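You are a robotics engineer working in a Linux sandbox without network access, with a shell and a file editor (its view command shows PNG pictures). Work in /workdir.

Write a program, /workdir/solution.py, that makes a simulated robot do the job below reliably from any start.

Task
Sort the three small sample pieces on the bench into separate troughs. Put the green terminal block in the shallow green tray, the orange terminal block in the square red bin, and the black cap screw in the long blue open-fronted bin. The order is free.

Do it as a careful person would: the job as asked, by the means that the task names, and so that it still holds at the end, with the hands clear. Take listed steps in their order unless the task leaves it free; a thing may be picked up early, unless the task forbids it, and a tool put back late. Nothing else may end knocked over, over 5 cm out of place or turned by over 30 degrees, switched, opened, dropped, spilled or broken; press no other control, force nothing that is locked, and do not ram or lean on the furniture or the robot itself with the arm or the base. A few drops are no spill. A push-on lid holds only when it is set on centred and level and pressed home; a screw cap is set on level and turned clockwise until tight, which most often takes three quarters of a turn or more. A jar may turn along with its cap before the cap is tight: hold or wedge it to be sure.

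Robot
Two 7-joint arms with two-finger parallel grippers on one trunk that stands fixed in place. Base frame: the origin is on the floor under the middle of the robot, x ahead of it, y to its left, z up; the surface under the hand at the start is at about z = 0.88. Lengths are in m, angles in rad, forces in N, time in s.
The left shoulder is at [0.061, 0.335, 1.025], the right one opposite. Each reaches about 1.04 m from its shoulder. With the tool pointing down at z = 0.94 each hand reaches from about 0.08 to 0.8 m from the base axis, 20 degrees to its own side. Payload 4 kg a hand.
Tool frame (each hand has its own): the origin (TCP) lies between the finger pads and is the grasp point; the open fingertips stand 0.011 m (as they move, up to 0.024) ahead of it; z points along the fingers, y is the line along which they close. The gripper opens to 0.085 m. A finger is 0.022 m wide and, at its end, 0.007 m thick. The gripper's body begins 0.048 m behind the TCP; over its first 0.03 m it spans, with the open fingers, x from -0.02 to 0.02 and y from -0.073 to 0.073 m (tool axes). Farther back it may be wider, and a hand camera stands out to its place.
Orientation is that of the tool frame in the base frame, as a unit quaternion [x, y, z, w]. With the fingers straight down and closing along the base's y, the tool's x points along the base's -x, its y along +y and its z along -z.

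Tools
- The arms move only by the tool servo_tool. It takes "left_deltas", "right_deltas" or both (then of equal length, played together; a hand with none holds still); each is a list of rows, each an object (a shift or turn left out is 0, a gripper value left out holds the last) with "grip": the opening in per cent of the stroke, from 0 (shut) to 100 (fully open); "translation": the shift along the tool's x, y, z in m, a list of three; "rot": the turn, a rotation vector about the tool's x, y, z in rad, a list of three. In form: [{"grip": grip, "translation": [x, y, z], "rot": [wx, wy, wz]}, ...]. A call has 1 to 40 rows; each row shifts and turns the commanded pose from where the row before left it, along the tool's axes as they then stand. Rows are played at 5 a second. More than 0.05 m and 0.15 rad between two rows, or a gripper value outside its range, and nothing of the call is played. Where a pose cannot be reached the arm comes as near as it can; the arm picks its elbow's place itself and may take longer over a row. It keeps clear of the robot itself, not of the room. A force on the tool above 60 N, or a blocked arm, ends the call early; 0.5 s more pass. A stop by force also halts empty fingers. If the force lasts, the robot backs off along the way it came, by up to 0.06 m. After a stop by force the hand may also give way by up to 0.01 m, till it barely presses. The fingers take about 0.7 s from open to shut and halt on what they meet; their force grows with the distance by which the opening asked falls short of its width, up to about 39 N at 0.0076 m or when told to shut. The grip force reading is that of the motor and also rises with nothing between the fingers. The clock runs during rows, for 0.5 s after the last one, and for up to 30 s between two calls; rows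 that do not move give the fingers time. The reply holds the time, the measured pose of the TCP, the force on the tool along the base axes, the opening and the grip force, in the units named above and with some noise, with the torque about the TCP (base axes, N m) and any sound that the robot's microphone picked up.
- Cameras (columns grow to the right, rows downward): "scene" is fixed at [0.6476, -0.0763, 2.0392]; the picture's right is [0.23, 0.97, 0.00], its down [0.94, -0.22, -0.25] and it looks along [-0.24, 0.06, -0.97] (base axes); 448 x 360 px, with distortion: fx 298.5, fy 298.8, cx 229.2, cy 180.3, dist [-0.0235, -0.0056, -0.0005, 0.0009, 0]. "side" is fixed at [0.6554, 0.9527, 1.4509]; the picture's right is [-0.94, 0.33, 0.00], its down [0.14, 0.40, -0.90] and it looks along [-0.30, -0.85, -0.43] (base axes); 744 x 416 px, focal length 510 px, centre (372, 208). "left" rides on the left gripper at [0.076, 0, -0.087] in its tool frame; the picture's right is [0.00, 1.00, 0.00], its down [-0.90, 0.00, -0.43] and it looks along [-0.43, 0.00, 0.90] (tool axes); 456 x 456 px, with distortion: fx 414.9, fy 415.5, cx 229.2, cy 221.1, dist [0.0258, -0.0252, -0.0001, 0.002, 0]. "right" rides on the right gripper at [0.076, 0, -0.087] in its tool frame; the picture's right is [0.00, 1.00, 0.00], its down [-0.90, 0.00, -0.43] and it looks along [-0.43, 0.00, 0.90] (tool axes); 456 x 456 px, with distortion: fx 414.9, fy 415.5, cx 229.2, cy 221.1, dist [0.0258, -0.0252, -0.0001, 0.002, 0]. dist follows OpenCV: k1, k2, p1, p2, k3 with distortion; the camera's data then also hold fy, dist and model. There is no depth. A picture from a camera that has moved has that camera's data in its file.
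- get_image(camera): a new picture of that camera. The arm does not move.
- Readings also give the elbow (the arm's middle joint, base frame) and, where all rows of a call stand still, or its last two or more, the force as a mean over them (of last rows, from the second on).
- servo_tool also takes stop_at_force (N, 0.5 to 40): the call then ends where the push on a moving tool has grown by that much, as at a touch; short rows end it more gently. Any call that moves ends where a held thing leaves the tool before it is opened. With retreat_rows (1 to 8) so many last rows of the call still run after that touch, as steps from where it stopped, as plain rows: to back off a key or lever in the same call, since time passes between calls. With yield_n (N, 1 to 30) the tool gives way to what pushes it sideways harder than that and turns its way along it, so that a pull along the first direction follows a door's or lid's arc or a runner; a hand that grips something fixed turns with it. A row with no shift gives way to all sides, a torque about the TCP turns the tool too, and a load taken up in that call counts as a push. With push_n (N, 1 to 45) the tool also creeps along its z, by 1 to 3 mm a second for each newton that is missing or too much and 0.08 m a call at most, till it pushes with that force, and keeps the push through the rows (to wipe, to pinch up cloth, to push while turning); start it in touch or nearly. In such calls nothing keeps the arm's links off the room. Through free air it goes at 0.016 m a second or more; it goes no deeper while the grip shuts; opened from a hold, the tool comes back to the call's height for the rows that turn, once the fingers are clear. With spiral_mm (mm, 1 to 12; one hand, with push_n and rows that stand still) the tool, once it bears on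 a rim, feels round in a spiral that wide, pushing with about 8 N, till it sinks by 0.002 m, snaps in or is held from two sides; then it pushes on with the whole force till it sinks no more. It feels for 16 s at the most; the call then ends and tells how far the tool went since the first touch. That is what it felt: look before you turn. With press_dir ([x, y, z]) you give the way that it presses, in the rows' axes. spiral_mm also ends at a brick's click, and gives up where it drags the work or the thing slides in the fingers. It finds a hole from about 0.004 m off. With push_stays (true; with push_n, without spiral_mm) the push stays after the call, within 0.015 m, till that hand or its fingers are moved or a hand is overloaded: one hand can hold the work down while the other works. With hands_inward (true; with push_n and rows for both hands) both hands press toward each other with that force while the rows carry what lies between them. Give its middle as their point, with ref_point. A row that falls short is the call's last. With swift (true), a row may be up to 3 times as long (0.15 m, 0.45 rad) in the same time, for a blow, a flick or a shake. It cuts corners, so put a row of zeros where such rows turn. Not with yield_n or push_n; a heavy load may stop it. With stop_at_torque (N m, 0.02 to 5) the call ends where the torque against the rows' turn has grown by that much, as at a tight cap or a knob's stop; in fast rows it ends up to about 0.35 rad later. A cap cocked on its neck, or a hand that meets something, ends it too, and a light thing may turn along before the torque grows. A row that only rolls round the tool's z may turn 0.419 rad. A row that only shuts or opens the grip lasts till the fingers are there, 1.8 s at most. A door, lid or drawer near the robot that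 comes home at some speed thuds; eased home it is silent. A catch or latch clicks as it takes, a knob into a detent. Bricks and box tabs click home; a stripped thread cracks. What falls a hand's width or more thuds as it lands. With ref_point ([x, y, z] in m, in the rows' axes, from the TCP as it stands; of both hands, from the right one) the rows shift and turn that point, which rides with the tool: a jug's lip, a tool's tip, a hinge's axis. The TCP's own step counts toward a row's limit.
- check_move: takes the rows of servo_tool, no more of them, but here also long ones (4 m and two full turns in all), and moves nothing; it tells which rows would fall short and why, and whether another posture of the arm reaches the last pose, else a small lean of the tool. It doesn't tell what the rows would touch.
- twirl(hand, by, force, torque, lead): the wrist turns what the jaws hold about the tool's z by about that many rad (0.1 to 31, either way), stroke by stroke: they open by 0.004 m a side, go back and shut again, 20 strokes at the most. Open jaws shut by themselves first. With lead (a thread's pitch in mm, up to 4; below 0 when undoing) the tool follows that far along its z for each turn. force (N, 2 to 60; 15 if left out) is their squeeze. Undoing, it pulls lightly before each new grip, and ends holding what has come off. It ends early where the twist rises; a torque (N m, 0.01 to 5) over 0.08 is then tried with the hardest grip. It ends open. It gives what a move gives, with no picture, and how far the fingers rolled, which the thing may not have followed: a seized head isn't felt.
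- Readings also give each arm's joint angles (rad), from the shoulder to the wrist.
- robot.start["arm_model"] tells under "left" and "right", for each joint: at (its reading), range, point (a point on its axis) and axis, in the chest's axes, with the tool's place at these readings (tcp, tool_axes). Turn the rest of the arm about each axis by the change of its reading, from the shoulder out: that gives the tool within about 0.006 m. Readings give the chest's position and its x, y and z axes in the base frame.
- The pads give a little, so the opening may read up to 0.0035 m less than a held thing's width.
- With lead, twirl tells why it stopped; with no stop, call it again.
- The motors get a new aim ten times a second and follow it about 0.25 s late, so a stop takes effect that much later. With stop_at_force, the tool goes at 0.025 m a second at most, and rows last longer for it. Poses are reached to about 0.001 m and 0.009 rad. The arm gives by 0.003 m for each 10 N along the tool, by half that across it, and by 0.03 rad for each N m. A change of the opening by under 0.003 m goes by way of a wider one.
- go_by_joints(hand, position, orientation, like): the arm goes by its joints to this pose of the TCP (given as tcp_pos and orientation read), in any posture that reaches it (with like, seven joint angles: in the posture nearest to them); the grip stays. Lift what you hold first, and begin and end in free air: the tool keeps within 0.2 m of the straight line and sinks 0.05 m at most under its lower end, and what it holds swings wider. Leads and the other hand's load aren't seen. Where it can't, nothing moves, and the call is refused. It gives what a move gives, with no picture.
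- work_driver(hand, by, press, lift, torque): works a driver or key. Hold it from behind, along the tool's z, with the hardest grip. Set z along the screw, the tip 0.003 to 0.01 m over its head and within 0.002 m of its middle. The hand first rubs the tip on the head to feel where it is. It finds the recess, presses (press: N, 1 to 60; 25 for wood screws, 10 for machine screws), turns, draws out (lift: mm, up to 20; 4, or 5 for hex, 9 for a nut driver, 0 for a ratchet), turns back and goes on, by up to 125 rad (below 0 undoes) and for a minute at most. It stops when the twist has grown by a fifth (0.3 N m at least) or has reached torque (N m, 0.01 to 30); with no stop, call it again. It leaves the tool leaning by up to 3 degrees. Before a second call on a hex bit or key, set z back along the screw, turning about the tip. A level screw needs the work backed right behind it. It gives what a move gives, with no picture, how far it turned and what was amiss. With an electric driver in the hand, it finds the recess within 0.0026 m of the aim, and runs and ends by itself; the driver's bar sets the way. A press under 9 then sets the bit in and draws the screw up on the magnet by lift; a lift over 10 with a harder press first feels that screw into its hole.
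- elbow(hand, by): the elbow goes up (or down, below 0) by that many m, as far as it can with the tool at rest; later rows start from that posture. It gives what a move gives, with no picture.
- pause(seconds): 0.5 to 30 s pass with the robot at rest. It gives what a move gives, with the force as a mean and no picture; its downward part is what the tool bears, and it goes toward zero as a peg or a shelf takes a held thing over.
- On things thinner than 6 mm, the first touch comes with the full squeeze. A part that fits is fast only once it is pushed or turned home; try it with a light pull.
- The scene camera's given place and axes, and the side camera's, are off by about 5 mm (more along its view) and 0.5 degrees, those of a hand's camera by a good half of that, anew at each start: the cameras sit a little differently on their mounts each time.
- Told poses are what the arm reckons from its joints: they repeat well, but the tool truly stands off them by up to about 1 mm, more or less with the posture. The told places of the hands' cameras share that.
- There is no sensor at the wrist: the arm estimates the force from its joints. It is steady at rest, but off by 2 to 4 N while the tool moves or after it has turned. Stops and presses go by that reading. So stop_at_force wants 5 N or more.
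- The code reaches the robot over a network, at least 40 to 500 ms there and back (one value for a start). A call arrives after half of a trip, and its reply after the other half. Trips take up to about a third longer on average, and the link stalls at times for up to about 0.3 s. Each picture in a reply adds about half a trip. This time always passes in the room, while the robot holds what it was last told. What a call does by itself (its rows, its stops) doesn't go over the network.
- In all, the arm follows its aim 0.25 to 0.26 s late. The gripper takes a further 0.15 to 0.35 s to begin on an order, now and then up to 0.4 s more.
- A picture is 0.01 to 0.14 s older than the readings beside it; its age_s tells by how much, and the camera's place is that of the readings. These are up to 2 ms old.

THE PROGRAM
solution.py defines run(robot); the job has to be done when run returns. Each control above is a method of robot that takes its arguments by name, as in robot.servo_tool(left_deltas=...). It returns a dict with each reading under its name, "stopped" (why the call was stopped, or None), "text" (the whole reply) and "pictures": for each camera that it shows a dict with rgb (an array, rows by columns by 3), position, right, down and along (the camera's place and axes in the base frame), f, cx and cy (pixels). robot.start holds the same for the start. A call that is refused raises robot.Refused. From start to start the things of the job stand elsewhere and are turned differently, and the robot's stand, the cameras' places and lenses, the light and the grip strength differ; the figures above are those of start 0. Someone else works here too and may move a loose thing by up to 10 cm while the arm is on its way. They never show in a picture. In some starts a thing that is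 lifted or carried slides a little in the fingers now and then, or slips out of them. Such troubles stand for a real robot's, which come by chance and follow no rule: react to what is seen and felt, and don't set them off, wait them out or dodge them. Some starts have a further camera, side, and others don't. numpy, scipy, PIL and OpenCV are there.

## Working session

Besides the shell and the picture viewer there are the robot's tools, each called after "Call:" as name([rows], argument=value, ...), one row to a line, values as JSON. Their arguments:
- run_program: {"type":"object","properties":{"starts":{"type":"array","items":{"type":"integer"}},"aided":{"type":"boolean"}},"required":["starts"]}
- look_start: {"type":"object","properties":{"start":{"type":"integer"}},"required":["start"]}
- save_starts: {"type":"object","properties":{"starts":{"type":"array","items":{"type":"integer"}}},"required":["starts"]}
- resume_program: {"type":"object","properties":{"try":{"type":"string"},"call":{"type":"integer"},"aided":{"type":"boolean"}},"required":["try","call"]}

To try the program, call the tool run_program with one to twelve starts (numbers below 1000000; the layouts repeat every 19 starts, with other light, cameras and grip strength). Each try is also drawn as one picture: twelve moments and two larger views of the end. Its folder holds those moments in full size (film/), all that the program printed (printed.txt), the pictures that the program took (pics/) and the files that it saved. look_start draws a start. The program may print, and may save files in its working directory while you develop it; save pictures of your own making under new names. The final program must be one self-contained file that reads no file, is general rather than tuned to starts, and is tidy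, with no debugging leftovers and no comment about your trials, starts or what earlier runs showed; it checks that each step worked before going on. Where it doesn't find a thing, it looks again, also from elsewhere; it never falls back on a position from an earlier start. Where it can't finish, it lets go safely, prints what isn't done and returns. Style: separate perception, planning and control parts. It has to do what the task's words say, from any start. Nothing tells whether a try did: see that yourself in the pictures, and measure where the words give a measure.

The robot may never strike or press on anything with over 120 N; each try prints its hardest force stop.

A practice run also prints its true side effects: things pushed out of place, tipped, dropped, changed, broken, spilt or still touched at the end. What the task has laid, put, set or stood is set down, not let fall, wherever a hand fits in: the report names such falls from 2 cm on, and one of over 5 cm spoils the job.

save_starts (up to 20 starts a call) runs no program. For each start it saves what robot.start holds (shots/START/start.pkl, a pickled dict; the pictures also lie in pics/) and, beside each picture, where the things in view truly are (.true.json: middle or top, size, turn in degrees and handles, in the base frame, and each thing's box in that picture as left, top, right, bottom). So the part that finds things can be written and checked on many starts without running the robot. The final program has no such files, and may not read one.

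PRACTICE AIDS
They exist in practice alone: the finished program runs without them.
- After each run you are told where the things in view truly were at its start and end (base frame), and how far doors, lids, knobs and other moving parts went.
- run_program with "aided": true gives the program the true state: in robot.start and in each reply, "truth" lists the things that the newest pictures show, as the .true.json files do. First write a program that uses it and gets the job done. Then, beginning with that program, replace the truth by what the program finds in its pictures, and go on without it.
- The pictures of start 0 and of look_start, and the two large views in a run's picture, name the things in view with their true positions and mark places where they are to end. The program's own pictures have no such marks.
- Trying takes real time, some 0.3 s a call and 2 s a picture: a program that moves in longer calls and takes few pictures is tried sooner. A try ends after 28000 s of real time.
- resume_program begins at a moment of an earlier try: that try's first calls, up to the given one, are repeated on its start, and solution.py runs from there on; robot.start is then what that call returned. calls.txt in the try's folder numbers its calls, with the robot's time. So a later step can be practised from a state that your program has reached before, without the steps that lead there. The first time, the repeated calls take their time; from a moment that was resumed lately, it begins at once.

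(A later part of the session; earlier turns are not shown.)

```bash
cd /workdir; mkdir -p src; cat > src/a_model.py <<'E'
"""Sort two terminal blocks and a cap screw into their bins.

The file has five parts:
  models      shapes of the things, of the hand and of the arm
  perception  finds the things by fitting their shapes to coloured outlines
  planning    picks hand, grasp and release so that the hand clears every wall
  control     turns poses into rows, with guarded moves and grip checks
  job         look, pick, look, set down, check; again until all is sorted

Lengths are in m and angles in rad (hues in degrees), in the base frame.
"""
from dataclasses import dataclass, field
from itertools import product

import cv2
import numpy as np
from scipy.optimize import least_squares
from scipy.spatial.transform import Rotation

# =============================================================================
# Models
# =============================================================================

BENCH_Z = 0.88
WORK_AREA = ((0.24, 0.86), (-0.62, 0.72))   # x and y range in which things are sought
WALL = 0.003                                # thickness of a bin's walls and floor
STROKE = 0.085
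SIDES = ("left", "right")
UP = np.array([0.0, 0.0, 1.0])
FINGERS_DOWN = np.diag([-1.0, 1.0, -1.0])


def turn(vector):
    return Rotation.from_rotvec(vector).as_matrix()


def turn_z(angle):
    c, s = np.cos(angle), np.sin(angle)
    return np.array([[c, -s, 0.0], [s, c, 0.0], [0.0, 0.0, 1.0]])


def wrap(angle, period=2 * np.pi):
    return (angle + period / 2) % period - period / 2


def corners(xs, ys, zs):
    return np.array(list(product(xs, ys, zs)), float)


def box(length, width, height):
    return corners((-length / 2, length / 2), (-width / 2, width / 2), (0.0, height))


def rod(radius, start, end):
    """Corners of a round rod between two points (x, z) of the x-z plane."""
    angles = np.linspace(0, 2 * np.pi, 12, endpoint=False)
    return np.array([(x, radius * np.cos(a), z + radius * np.sin(a))
                     for x, z in (start, end) for a in angles])


@dataclass(frozen=True)
class Hold:
    """A way to grip a resting piece, in the piece's own frame."""
    yaw: float          # of the tool; at 0 the fingers close along the piece's y
    along: float        # place of the pads along the piece's x
    width: float
    tip_height: float   # of the fingertips over the support
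    cost: float


@dataclass(frozen=True, eq=False)
class Shape:
    """A thing as it rests: convex parts over the origin, and ways to grip it."""
    size: tuple
    parts: tuple
    period: float       # the least turn after which it looks the same
    holds: tuple = ()
    ledge: float = 0.0  # how far the rim of a bin may stand in at either end


def box_shape(size, **more):
    period = np.pi / 2 if abs(size[0] - size[1]) < 0.002 else np.pi
    return Shape(size, (box(*size),), period, **more)


LYING_BLOCK = box_shape((0.037, 0.027, 0.026), holds=(
    Hold(0.0, 0.0, 0.027, 0.004, 0.0), Hold(np.pi / 2, 0.0, 0.037, 0.004, 0.4)))
UPENDED_BLOCK = box_shape((0.027, 0.026, 0.037), holds=(
    Hold(0.0, 0.0, 0.026, 0.008, 0.0), Hold(np.pi / 2, 0.0, 0.027, 0.008, 0.0)))
LYING_SCREW = Shape(
    (0.037, 0.013, 0.013),
    (rod(0.0040, (-0.0185, 0.0040), (0.0105, 0.0065)), rod(0.0065, (0.0105, 0.0065), (0.0185, 0.0072))),
    2 * np.pi,
    holds=(Hold(0.0, -0.005, 0.008, 0.001, 0.0), Hold(np.pi / 2, 0.0, 0.037, 0.001, 1.5)))


@dataclass(eq=False)
class Thing:
    """A bin or a piece, and what is known of its place."""
    name: str
    hues: tuple | None              # None for a black thing
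    shapes: tuple                   # the ways in which it may rest
    goal: "Thing | None" = None     # the bin that a piece belongs in
    pose: np.ndarray | None = None  # x, y, yaw; None while the place is unknown
    foot: float = BENCH_Z           # height of what it rests on
    sharp: bool = False             # the pose was measured by a hand's camera
    shape: Shape = field(init=False)

    def __post_init__(self):
        self.shape = self.shapes[0]

    @property
    def top(self):
        return self.foot + self.shape.size[2]

    @property
    def middle(self):
        return np.array([*self.pose[:2], (self.foot + self.top) / 2])

    def to_base(self, points):
        return placed(points, self.pose, self.foot)

    def covers(self, xy, margin=0.0):
        local = turn_z(-self.pose[2])[:2, :2] @ (np.asarray(xy)[:2] - self.pose[:2])
        return bool(np.all(np.abs(local) < np.array(self.shape.size[:2]) / 2 + margin))


def placed(points, pose, foot):
    return np.asarray(points, float) @ turn_z(pose[2]).T + (pose[0], pose[1], foot)


def make_things():
    """The bins and the pieces of the task, with no place yet."""
    tray = Thing("green tray", (118, 155), (box_shape((0.26, 0.19, 0.045)),))
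    red = Thing("red bin", (-15, 8.5), (box_shape((0.19, 0.19, 0.08)),))
    blue = Thing("blue bin", (208, 240), (box_shape((0.235, 0.15, 0.125), ledge=0.022),))
    pieces = [Thing("green terminal block", (105, 145), (LYING_BLOCK, UPENDED_BLOCK), tray),
              Thing("orange terminal block", (9.5, 22), (LYING_BLOCK, UPENDED_BLOCK), red),
              Thing("black cap screw", None, (LYING_SCREW,), blue)]
    return [tray, red, blue], pieces


@dataclass(frozen=True, eq=False)
class Pose:
    """Place and axes (as columns) of a tool frame."""
    position: np.ndarray
    axes: np.ndarray

    @property
    def yaw(self):
        """Turn about the vertical away from FINGERS_DOWN, with the lean taken out."""
        m = self.axes @ FINGERS_DOWN
        return np.arctan2(m[1, 0] - m[0, 1], m[0, 0] + m[1, 1])

    @property
    def lean(self):
        """Rotation vector that leans the tool from pointing straight down."""
        return Rotation.from_matrix(self.axes @ FINGERS_DOWN @ turn_z(-self.yaw)).as_rotvec()

    def to_base(self, points):
        return np.asarray(points) @ self.axes.T + self.position

    def shifted(self, by):
        return Pose(self.position + by, self.axes)


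def tool_axes(yaw, lean=(0.0, 0.0, 0.0)):
    return turn(lean) @ turn_z(yaw) @ FINGERS_DOWN


def finger_swing(width):
    """Angle of the gripper's links from the tool's z at this opening."""
    return np.arcsin((width / 2 - 0.0057) / 0.0575)


def tip_reach(width):
    """How far the fingertips stand ahead of the TCP at this opening."""
    return 0.0575 * np.cos(finger_swing(width)) - 0.0326


def hand_boxes(width):
    """The hand as rows (x0, x1, y0, y1, z1) in the tool frame.

    Each row is a pair of boxes, mirrored in y, that reach back from z1 without
    end, so they also cover what the hand sweeps as it advances along its z.
    """
    pad, tip = width / 2, tip_reach(width)
    drive = 0.699 - finger_swing(width)
    corner = pad + 0.031
    knuckle = 0.0381 + 0.0315 * np.cos(drive) + 0.0041 * np.sin(drive)
    links = [(-0.0135, 0.0135, pad, max(corner, corner + (knuckle - corner) * share), tip - back)
             for share, back in ((0.25, 0.044), (0.5, 0.062), (0.75, 0.073), (1.0, 0.084))]
    return np.array([(-0.011, 0.011, pad, pad + 0.008, tip),
                     (-0.0135, 0.0135, pad, pad + 0.014, tip - 0.032),
                     (-0.020, 0.020, pad, pad + 0.021, tip - 0.038),
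                     *links,
                     (-0.020, 0.020, 0.0, 0.040, -0.048),     # palm
                     (-0.039, 0.039, 0.0, 0.044, -0.078),     # housing
                     (-0.057, 0.0, 0.0, 0.018, -0.080),       # box on the housing
                     (0.0, 0.100, 0.0, 0.016, -0.079),        # camera on its stalk
                     (-0.048, 0.085, 0.0, 0.048, -0.138)])    # wrist


UPPER_ARM, FOREARM, WRIST_TO_TCP = 0.4208, 0.3143, 0.3095
E
cat > src/b_perception.py <<'E'


# =============================================================================
# Perception
# =============================================================================

MOUNT_SPREAD = np.array([0.003] * 3 + [0.005] * 3)   # of a hand camera's shift and turn


class Camera:
    """A pinhole camera; axes holds the picture's right, down and along as rows."""

    def __init__(self, position, axes, matrix):
        self.position, self.axes, self.matrix = position, axes, matrix

    def remounted(self, error):
        """The camera after a shift and a turn (six numbers) in its own axes."""
        return Camera(self.position + error[:3] @ self.axes, turn(error[3:]).T @ self.axes, self.matrix)

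    def depth(self, points):
        return (np.asarray(points) - self.position) @ self.axes[2]

    def project(self, points):
        seen = (np.asarray(points) - self.position) @ self.axes.T @ self.matrix.T
        return seen[..., :2] / np.maximum(seen[..., 2:], 0.01)

    def on_level(self, pixels, z):
        """Where the rays of these pixels meet the level plane at z."""
        pixels = np.asarray(pixels, float)
        rays = np.concatenate([pixels, np.ones_like(pixels[..., :1])], -1)
        rays = rays @ np.linalg.inv(self.matrix).T @ self.axes
        return self.position + rays * (z - self.position[2]) / np.minimum(rays[..., 2:], -1e-3)

    def pixels_per_metre(self, point):
        return self.matrix[0, 0] / max(self.depth(point), 0.03)


def disc(radius):
    size = 2 * max(int(round(radius)), 1) + 1
    return cv2.getStructuringElement(cv2.MORPH_ELLIPSE, (size, size))


def grown(mask, radius):
    return cv2.dilate(mask.astype(np.uint8), disc(radius)) > 0


def opened(mask, radius):
    return cv2.morphologyEx(mask.astype(np.uint8), cv2.MORPH_OPEN, disc(radius)) > 0


def blobs(mask, least):
    """The connected parts of a mask with at least so many pixels, largest first."""
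    count, labels, stats, _ = cv2.connectedComponentsWithStats(mask.astype(np.uint8))
    areas = stats[:, cv2.CC_STAT_AREA]
    return [labels == i for i in sorted(range(1, count), key=lambda i: -areas[i]) if areas[i] >= least]


def in_work_area(points):
    (x0, x1), (y0, y1) = WORK_AREA
    x, y = points[..., 0], points[..., 1]
    return (x > x0) & (x < x1) & (y > y0) & (y < y1)


class View:
    """An undistorted picture with its colours relative to the bench's grey."""

    def __init__(self, name, picture, readings, mount_error, last_grey):
        self.name, self.close = name, name in SIDES
        matrix = np.array([[picture["f"], 0, picture["cx"]],
                           [0, picture.get("fy", picture["f"]), picture["cy"]], [0, 0, 1.0]])
        u, _, vt = np.linalg.svd(np.array([picture[k] for k in ("right", "down", "along")], float))
        self.camera = Camera(np.array(picture["position"], float), u @ vt, matrix).remounted(mount_error)
        rgb = np.asarray(picture["rgb"], np.float32)[..., :3]
        self.size = rgb.shape[:2]
        maps = cv2.initUndistortRectifyMap(matrix, np.array(picture.get("dist", np.zeros(5)), float), None,
                                           matrix, self.size[::-1], cv2.CV_32FC1)
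        rgb = cv2.remap(rgb, *maps, cv2.INTER_LINEAR, borderMode=cv2.BORDER_REPLICATE)
        rgb = cv2.GaussianBlur(rgb, (0, 0), 0.9 if self.close else 0.4)
        self.hidden = self._robot_mask(readings)
        self.hidden[:2] = self.hidden[-2:] = self.hidden[:, :2] = self.hidden[:, -2:] = True
        self.ground = self.camera.on_level(np.dstack(np.indices(self.size)[::-1]), BENCH_Z)
        self.grey = self._bench_grey(rgb, last_grey)
        self.rgb = rgb / self.grey
        self.hue, self.saturation, self.value = cv2.split(cv2.cvtColor(self.rgb, cv2.COLOR_RGB2HSV))
        self.bench = (self.saturation < 0.13) & (self.value > 0.5) & ~self.hidden

    def _bench_grey(self, rgb, last_grey):
        bright, dull = rgb.max(2), rgb.min(2)
        usable = in_work_area(self.ground) & ~self.hidden & (dull > 0.76 * bright) & (bright > 70)
        if usable.mean() < 0.02:
            return last_grey
        level = np.percentile(bright[usable], 60)
        return np.median(rgb[usable & (np.abs(bright - level) <= 0.1 * level)], 0).astype(np.float32)

    def _robot_mask(self, readings):
        """The pixels that the robot's own hands and arms may cover."""
        mask = np.zeros(self.size, bool)
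        for side in SIDES:
            tool, width = measured_pose(readings, side), readings[side + "_width"]
            rows = hand_boxes(width)
            if side == self.name:
                rows, margin, back = rows[:8], 0.0035, -0.07
            else:
                margin, back = 0.012, -0.16
                wrist = tool.position - WRIST_TO_TCP * tool.axes[:, 2]
                joints = (tool.position - 0.15 * tool.axes[:, 2], wrist, np.array(readings[side + "_elbow"]))
                cube = corners(*[(-0.055, 0.055)] * 3)
                mask |= self.silhouette([np.vstack([a + cube, b + cube]) for a, b in zip(joints, joints[1:])])
            mask |= self.silhouette([
                tool.to_base(corners((x0 - margin, x1 + margin), sign * np.array([y0 - margin, y1 + margin]),
                                     (back, z1 + margin)))
                for x0, x1, y0, y1, z1 in rows for sign in (-1, 1)])
        return mask

    def silhouette(self, parts):
        """The pixels that these convex bodies cover, if they are ahead of the camera."""
        mask = np.zeros(self.size, np.uint8)
        for part in parts:
            if self.camera.depth(part).min() > 0.01:
                hull = cv2.convexHull(np.round(self.camera.project(part) * 8).astype(np.int32))
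                cv2.fillConvexPoly(mask, hull, 1, shift=3)
        return mask > 0

    def cover(self, shape, pose, foot):
        return self.silhouette([placed(part, pose, foot) for part in shape.parts])

    def coloured(self, hues, saturation=0.24):
        near = np.abs(wrap(self.hue - np.mean(hues), 360)) < (hues[1] - hues[0]) / 2
        return near & (self.saturation > saturation) & (self.saturation * self.value > 0.06) & ~self.hidden

    def outline(self, mask, unsure=None, most=240):
        """Points on a mask's outer edge, but for those that border on what may hide it."""
        contours, _ = cv2.findContours(mask.astype(np.uint8), cv2.RETR_EXTERNAL, cv2.CHAIN_APPROX_NONE)
        points = np.vstack([c[:, 0] for c in contours])
        unsure = grown(self.hidden if unsure is None else self.hidden | unsure, 2)
        points = points[~unsure[points[:, 1], points[:, 0]]]
        return points[::len(points) // most + 1].astype(float)

    def free_bench(self, xy, radius):
        """Whether nothing but bench shows within this radius of a place."""
        near = np.linalg.norm(self.ground[..., :2] - xy, axis=2) < radius
        return near.any() and self.bench[near].mean() > 0.99


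def measured_pose(readings, side):
    return Pose(np.array(readings[side + "_tcp_pos"], float),
                Rotation.from_quat(readings[side + "_orientation"]).as_matrix())


def outline_misses(camera, shape, pose, foot, points):
    """By how many pixels the points lie outside (above 0) or inside the shape's outline."""
    misses = []
    for part in shape.parts:
        seen = camera.project(placed(part, pose, foot))
        hull = seen[cv2.convexHull(seen.astype(np.float32), returnPoints=False)[:, 0]]
        edges = np.roll(hull, -1, 0) - hull
        normals = edges[:, ::-1] * (1, -1) / np.maximum(np.linalg.norm(edges, axis=1, keepdims=True), 1e-9)
        misses.append((points @ normals.T - (hull * normals).sum(1)).max(1))
    return np.min(misses, 0) + 0.5


def tempered(misses, scale):
    """Residuals that forgive points far inside an outline, which a label or a cover explains."""
    square = (misses / scale) ** 2
    return np.sign(misses) * np.sqrt(np.where(misses > 0, 2 * np.log1p(square / 2), square / (1 + square / 2)))


@dataclass
class Fit:
    shape: Shape
    pose: np.ndarray
    foot: float
    cost: float      # mean square of the tempered residuals
    on_edge: float   # share of the points that lie on the outline
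    outside: float   # share of the points that lie clearly outside it


def fit_shape(camera, shape, seed, foot, points):
    """The pose near the seed at which the shape's outline runs through the points."""
    seed = np.array(seed, float)
    per_metre = camera.pixels_per_metre((*seed[:2], foot))
    lever = np.array([1.0, 1.0, shape.size[0] / 2])
    fine = max(1.0, 0.0008 * per_metre)
    pose = seed
    for scale in (max(0.06 * shape.size[0] * per_metre, fine), fine):
        def residuals(p):
            misses = outline_misses(camera, shape, p, foot, points)
            return np.concatenate([tempered(misses, scale), (p - seed) * lever / 0.02])
        pose = least_squares(residuals, pose, x_scale=0.005 / lever, xtol=1e-4, ftol=1e-4, max_nfev=25).x
    misses = outline_misses(camera, shape, pose, foot, points)
    return Fit(shape, pose, foot, np.mean(tempered(misses, fine) ** 2),
               np.mean(np.abs(misses) < 2 * fine), np.mean(misses > 3 * fine))


def best_fit(view, shapes, mask, foot, points):
    """The best fit of any of the shapes to a blob, from seeds at all turns."""
    pixel = np.argwhere(mask).mean(0)[::-1]
    fits = []
    for shape in shapes:
        x, y, _ = view.camera.on_level(pixel, foot + shape.size[2] / 2)
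        fits += [fit_shape(view.camera, shape, (x, y, yaw), foot, points)
                 for yaw in np.arange(0, shape.period - 0.01, np.pi / 4)]
    return min(fits, key=lambda fit: fit.cost)


def bin_blob(view, bin_):
    """The pixels of a bin, or None if too little of it shows."""
    mask = view.coloured(bin_.hues) & in_work_area(view.ground)
    per_metre = view.camera.pixels_per_metre(view.ground[view.size[0] // 2, view.size[1] // 2])
    parts = blobs(opened(mask, 1), (0.05 * per_metre) ** 2)
    if not parts:
        return None
    if bin_.pose is not None:
        expected = view.cover(bin_.shape, bin_.pose, bin_.foot)
        known = [part for part in parts if expected[part].mean() > 0.3]
        if known:
            return np.any(known, 0)
    return parts[0] if parts[0].sum() > (0.11 * per_metre) ** 2 else None


def find_bin(view, bin_):
    """The fit of a bin in a view, or None if the view doesn't settle it."""
    mask = bin_blob(view, bin_)
    if mask is None:
        return None
    points = view.outline(mask, ~in_work_area(view.ground))
    if len(points) < 40:
        return None
    fits = []
    if bin_.pose is not None:
        fits.append(fit_shape(view.camera, bin_.shape, bin_.pose, bin_.foot, points))
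    if not fits or fits[0].on_edge < 0.6 or fits[0].outside > 0.05:
        fresh = best_fit(view, bin_.shapes, mask, bin_.foot, points)
        if not fits or fresh.cost < 0.7 * fits[0].cost:
            fits = [fresh]
    fit = fits[0]
    return fit if fit.on_edge > 0.45 and fit.outside < 0.2 else None


def black_mask(view, per_metre):
    """Narrow patches that are much darker than what lies around them, and colourless."""
    around = cv2.morphologyEx(view.value, cv2.MORPH_CLOSE, disc(0.011 * per_metre + 1))
    chroma = view.saturation * view.value
    dark = (view.value < (0.55 if view.close else 0.72) * around) & (chroma < 0.05 + 0.2 * around)
    return dark & (chroma < 0.45 * view.value + 0.02) & (around > 0.2) & ~view.hidden


def piece_mask(view, piece, bins, per_metre):
    if piece.hues is None:
        return black_mask(view, per_metre)
    mask = view.coloured(piece.hues, 0.2 if piece.hues[0] > 60 else 0.33)
    for bin_ in bins:
        if bin_.pose is not None and bin_.hues[0] < piece.hues[1] and piece.hues[0] < bin_.hues[1]:
            # In a bin of its own colour the piece shows only by its yellower hue.
            cover = view.cover(bin_.shape, bin_.pose, bin_.foot)
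            if (mask & cover).sum() > 50:
                hue = cv2.cvtColor(cv2.GaussianBlur(view.rgb, (0, 0), 0.001 * per_metre + 0.3),
                                   cv2.COLOR_RGB2HSV)[..., 0]
                usual = np.median(hue[mask & cover])
                mask &= ~grown(cover, 0.003 * per_metre + 1) | (hue < usual - 5)
    mask = cv2.morphologyEx(mask.astype(np.uint8), cv2.MORPH_CLOSE, disc(0.002 * per_metre))
    return opened(mask, 0.003 * per_metre)


def find_piece(view, piece, bins):
    """The fit of a piece in a view, or None if it isn't seen."""
    per_metre = view.camera.pixels_per_metre(view.ground[view.size[0] // 2, view.size[1] // 2])
    least_area = 0.35 * piece.shapes[0].size[0] * piece.shapes[0].size[1]
    found = []
    for mask in blobs(piece_mask(view, piece, bins, per_metre), 0.3 * least_area * per_metre ** 2)[:30]:
        place = view.ground[mask].mean(0)
        scale = view.camera.pixels_per_metre(place)
        extent = max(cv2.minAreaRect(np.argwhere(mask).astype(np.float32))[1]) + 1
        if not (in_work_area(place) and mask.sum() > least_area * scale ** 2
                and 0.022 * scale < extent < 0.062 * scale + 3):
            continue
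        inside = any(b.pose is not None and b.covers(place) for b in bins)
        points = view.outline(mask, most=100)
        if len(points) < 10:
            continue
        fit = best_fit(view, piece.shapes, mask, BENCH_Z + WALL * inside, points)
        cover = view.cover(fit.shape, fit.pose, fit.foot)
        ring = grown(mask, 0.008 * scale + 2) & ~grown(mask, 0.003 * scale + 1)
        backdrop = view.bench | np.any([view.coloured(b.hues) for b in bins], 0)
        fit.overlap = (cover & mask).sum() / ((cover & ~view.hidden) | mask).sum()
        fit.hid = view.hidden[cover].mean()
        fit.back = backdrop[ring].mean()
        fit.dark = view.value[mask].mean() / np.median(view.value[ring])
        found.append(fit)
    return found
E
cat > dev/t_perc.py <<'E'
import sys,pickle,json,time,numpy as np,cv2
exec(open('src/a_model.py').read()+open('src/b_perception.py').read())
def truth(s):
    T=json.load(open(f'shots/{s}/pics/000_scene.true.json'))['things']; out={}
    for t in T:
        n={'green pass tray':'green tray','red reject bin':'red bin','screw bin':'blue bin','cap screw':'black cap screw'}.get(t['name'])
        if n is None: n='green terminal block' if 'green terminal block' not in out else 'orange terminal block'
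        out[n]=np.array([*t['centre'][:2],np.radians(t['yaw']+(90 if n=='blue bin' else 0))])
    return out
def err(f,T): return np.r_[(f.pose[:2]-T[:2])*1000,np.degrees(wrap(f.pose[2]-T[2],f.shape.period))]
if __name__=='__main__':
  np.set_printoptions(precision=1,suppress=True,linewidth=200)
  log=[]
  for s in range(int(sys.argv[1]),int(sys.argv[2])):
    d=pickle.load(open(f'shots/{s}/start.pkl','rb')); T=truth(s); bins,pieces=make_things()
    for cam in('scene','left','right'):
        t0=time.time(); v=View(cam,d['pictures'][cam],d,np.zeros(6),np.float32([170]*3))
        for b in bins:
            f=find_bin(v,b)
            if f:
                log.append((s,cam,b.name,err(f,T[b.name]),f.cost,f.on_edge,f.outside))
                if cam=='scene': b.pose=f.pose
            elif cam=='scene': print('MISS',s,b.name)
        for p in pieces:
            fs=find_piece(v,p,bins)
            for f in fs: log.append((s,cam,p.name,err(f,T[p.name]),f.cost,f.on_edge,f.outside,f.overlap,f.hid,f.back,f.dark,f.shape is UPENDED_BLOCK))
        t=time.time()-t0
  print('time',t); pickle.dump(log,open(f'dev/log_{sys.argv[1]}.pkl','wb'))
E
export OMP_NUM_THREADS=1; time (python3 dev/t_perc.py 0 28 & python3 dev/t_perc.py 28 57; wait)
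cat > dev/t_rep.py <<'E'
import pickle,numpy as np,collections
np.set_printoptions(precision=2,suppress=True,linewidth=200)
L=pickle.load(open('dev/log_0.pkl','rb'))+pickle.load(open('dev/log_28.pkl','rb'))
G=collections.defaultdict(list);B=collections.defaultdict(list)
for l in L:
    k=(l[1]=='scene',l[2]); e=l[3]
    (G if np.hypot(*e[:2])<30 else B)[k].append(l)
for k in sorted(G):
    e=np.array([l[3] for l in G[k]]); q=np.array([l[4:] for l in G[k]],float)
    print('scene' if k[0] else 'hand',k[1],len(e),'mean',e.mean(0),'sd',e.std(0),'max',np.abs(e).max(0),'wrong',len(B[k]))
    print('     min',q.min(0),'\n     med',np.median(q,0),'\n     max',q.max(0))
    for l in sorted(B[k],key=lambda l:-(l[7] if len(l)>7 else 0))[:5]: print('       X',l[0],l[1],l[3].round(),np.array(l[4:],float))
E
python3 dev/t_rep.py
```

```text
time 0.1999983787536621
time 0.26536011695861816
hand black cap screw 77 mean [-0.84 -0.62  0.3 ] sd [2.49 2.93 0.63] max [ 7.07 11.29  1.87] wrong 54
     min [0.07 0.76 0.   0.5  0.   0.81 0.29 0.  ] 
     med [0.19 1.   0.   0.84 0.   1.   0.33 0.  ] 
     max [1.03 1.   0.08 0.91 0.05 1.   0.38 0.  ]
       X 16 right [-151.  199.  143.] [0.7  0.9  0.   0.74 0.08 0.9  0.47 0.  ]
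       X 52 left [ -48.  109. -179.] [0.44 0.91 0.   0.73 0.   0.98 0.46 0.  ]
       X 1 right [ -54.   52. -121.] [1.15 0.79 0.13 0.73 0.07 0.93 0.43 0.  ]
       X 27 right [   2. -256. -115.] [0.08 1.   0.   0.72 0.29 0.   0.47 0.  ]
       X 28 right [ 386.  135. -108.] [0.63 0.91 0.03 0.71 0.37 0.51 0.46 0.  ]
hand blue bin 43 mean [3.78 3.67 0.22] sd [3.42 3.14 0.73] max [11.03  9.79  2.26] wrong 0
     min [0.04 0.45 0.  ] 
     med [0.55 0.82 0.  ] 
     max [1.2  1.   0.02]
hand green terminal block 84 mean [-0.18 -0.64  1.42] sd [2.63 2.68 2.65] max [6.72 8.48 7.6 ] wrong 11
     min [0.18 0.58 0.   0.78 0.   0.74 0.62 0.  ] 
     med [0.49 0.9  0.   0.87 0.   1.   0.74 0.  ] 
     max [0.83 0.99 0.   0.94 0.23 1.   0.87 1.  ]
       X 20 left [163.  17.  42.] [1.92 0.41 0.14 0.5  0.   0.96 0.89 1.  ]
       X 11 right [ 175. -176.   13.] [1.21 0.44 0.   0.46 0.   0.69 0.53 0.  ]
       X 19 left [156. -69.   7.] [1.   0.6  0.   0.36 0.   0.89 0.84 0.  ]
       X 43 right [112. -86. -19.] [1.89 0.26 0.09 0.34 0.   0.65 0.72 1.  ]
       X 10 left [ 222. -155.  -49.] [1.02 0.55 0.   0.34 0.   0.98 0.97 0.  ]
hand green tray 108 mean [ 2.4  -0.03  0.08] sd [2.92 3.69 0.51] max [ 9.15 13.78  2.38] wrong 0
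     min [0.1  0.45 0.  ] 
     med [0.5  0.83 0.  ] 
     max [1.11 1.   0.01]
hand orange terminal block 65 mean [-0.65  0.08  0.68] sd [2.79 2.46 1.88] max [7.52 5.59 7.73] wrong 0
     min [0.09 0.82 0.   0.8  0.   0.63 0.86 0.  ] 
     med [0.33 0.96 0.   0.89 0.   1.   1.1  0.  ] 
     max [0.65 1.   0.   0.97 0.62 1.   1.37 1.  ]
hand red bin 57 mean [ 0.26 -0.83 -0.03] sd [3.05 2.55 0.42] max [12.    7.28  1.14] wrong 0
     min [0.07 0.55 0.  ] 
     med [0.34 0.94 0.  ] 
     max [0.94 1.   0.  ]
scene black cap screw 48 mean [ 0.55 -2.21 -0.21] sd [6.77 6.58 1.7 ] max [16.58 18.27  3.94] wrong 162
     min [0.06 1.   0.   0.6  0.   0.72 0.34 0.  ] 
     med [0.09 1.   0.   0.71 0.   1.   0.42 0.  ] 
     max [0.31 1.   0.   0.86 0.   1.   0.52 0.  ]
       X 56 scene [ 167. -637.  -34.] [0.25 1.   0.   0.8  0.   0.   0.53 0.  ]
       X 14 scene [379. 526. 113.] [0.78 0.92 0.   0.8  0.   0.97 0.47 0.  ]
       X 19 scene [458. 428. 180.] [0.14 1.   0.   0.79 0.19 0.86 0.48 0.  ]
       X 2 scene [448. 807.  50.] [0.89 0.93 0.   0.79 0.   1.   0.37 0.  ]
       X 3 scene [403. 738.  85.] [0.67 1.   0.   0.78 0.   1.   0.4  0.  ]
scene blue bin 57 mean [-0.28 -0.23  0.09] sd [6.62 7.96 0.7 ] max [14.26 20.47  1.98] wrong 0
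     min [0.11 0.53 0.  ] 
     med [0.51 0.82 0.  ] 
     max [0.92 1.   0.02]
scene green terminal block 56 mean [ 0.02 -2.87 -0.08] sd [6.87 6.75 8.24] max [17.82 21.59 43.34] wrong 5
     min [0.06 0.72 0.   0.41 0.   0.7  0.65 0.  ] 
     med [0.14 1.   0.   0.74 0.   1.   0.82 0.  ] 
     max [0.61 1.   0.   0.85 0.11 1.   0.94 1.  ]
       X 2 scene [239. 140.  41.] [0.52 0.87 0.   0.35 0.   0.95 0.66 1.  ]
       X 51 scene [304. -25.   2.] [0.5  0.78 0.   0.33 0.   0.92 0.54 0.  ]
       X 11 scene [325.  45. -33.] [0.73 0.73 0.   0.32 0.   0.91 0.75 1.  ]
       X 28 scene [249. 154. -24.] [0.56 0.72 0.   0.27 0.   0.87 0.49 0.  ]
       X 46 scene [259. -52.   0.] [0.58 0.74 0.   0.26 0.   0.91 0.84 0.  ]
scene green tray 57 mean [-0.37 -2.9   0.04] sd [6.45 6.63 0.42] max [15.68 15.64  0.95] wrong 0
     min [0.07 0.84 0.  ] 
     med [0.15 1.   0.  ] 
     max [0.49 1.   0.  ]
scene orange terminal block 57 mean [-0.28 -2.93 -1.27] sd [6.86 6.58 3.84] max [18.33 13.96 11.9 ] wrong 0
     min [0.05 1.   0.   0.64 0.   0.59 0.96 0.  ] 
     med [0.12 1.   0.   0.8  0.   0.98 1.09 0.  ] 
     max [0.29 1.   0.   0.9  0.38 1.   1.35 1.  ]
scene red bin 57 mean [-0.01 -3.06  0.01] sd [6.58 6.95 0.5 ] max [18.4  14.5   1.45] wrong 0
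     min [0.13 0.82 0.  ] 
     med [0.32 1.   0.  ] 
     max [0.74 1.   0.  ]
real	0m28.663s
user	0m54.016s
sys	0m0.703s
```

```bash
cd /workdir; cat > dev/t_ov.py <<'E'
import sys; sys.path.insert(0,'dev')
from t_perc import *
def draw(v,im,shape,pose,foot,col,k):
    for part in shape.parts:
        uv=(v.camera.project(placed(part,pose,foot))+.5)*k-.5
        if len(part)==8:
            for i in range(8):
                for j in(1,2,4):
                    if not i&j: cv2.line(im,tuple((uv[i]*8).astype(int)),tuple((uv[i|j]*8).astype(int)),col,1,cv2.LINE_AA,3)
        else: cv2.polylines(im,[cv2.convexHull((uv*8).astype(np.int32))],True,col,1,cv2.LINE_AA,3)
def base(v,k):
    im=np.clip(v.rgb*190,0,255).astype(np.uint8)[...,::-1].copy(); im=cv2.resize(im,None,fx=k,fy=k,interpolation=cv2.INTER_CUBIC)
    c,_=cv2.findContours(cv2.resize(v.hidden.astype(np.uint8),im.shape[1::-1],interpolation=0),cv2.RETR_LIST,cv2.CHAIN_APPROX_NONE); cv2.drawContours(im,c,-1,(255,0,255),1)
    return im
if __name__=='__main__':
  ims=[];k=1.45
  for a in sys.argv[1:]:
    s,cam=a.split(':'); s=int(s)
    d=pickle.load(open(f'shots/{s}/start.pkl','rb')); T=truth(s); bins,pieces=make_things()
    v=View(cam,d['pictures'][cam],d,np.zeros(6),np.float32([170]*3)); im=base(v,k)
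    for b in bins:
        b.pose=T[b.name]; f=find_bin(v,b)
        if f:
            draw(v,im,f.shape,f.pose,f.foot,(0,255,255),k)
            for p in v.outline(bin_blob(v,b),~in_work_area(v.ground)): cv2.circle(im,tuple(((p+.5)*k).astype(int)),1,(0,0,0),-1)
    for p in pieces:
        for f in find_piece(v,p,bins): draw(v,im,f.shape,f.pose,f.foot,(255,255,0),k)
    c=np.zeros((662,662,3),np.uint8); c[:im.shape[0],:im.shape[1]]=im; ims.append(c)
  cv2.imwrite('view/a.png',np.vstack([np.hstack(ims[i:i+3]) for i in range(0,len(ims),3)]))
E
python3 dev/t_ov.py 0:left 3:left 5:left 11:left 1:right 14:scene
```

```text
(no output)
```

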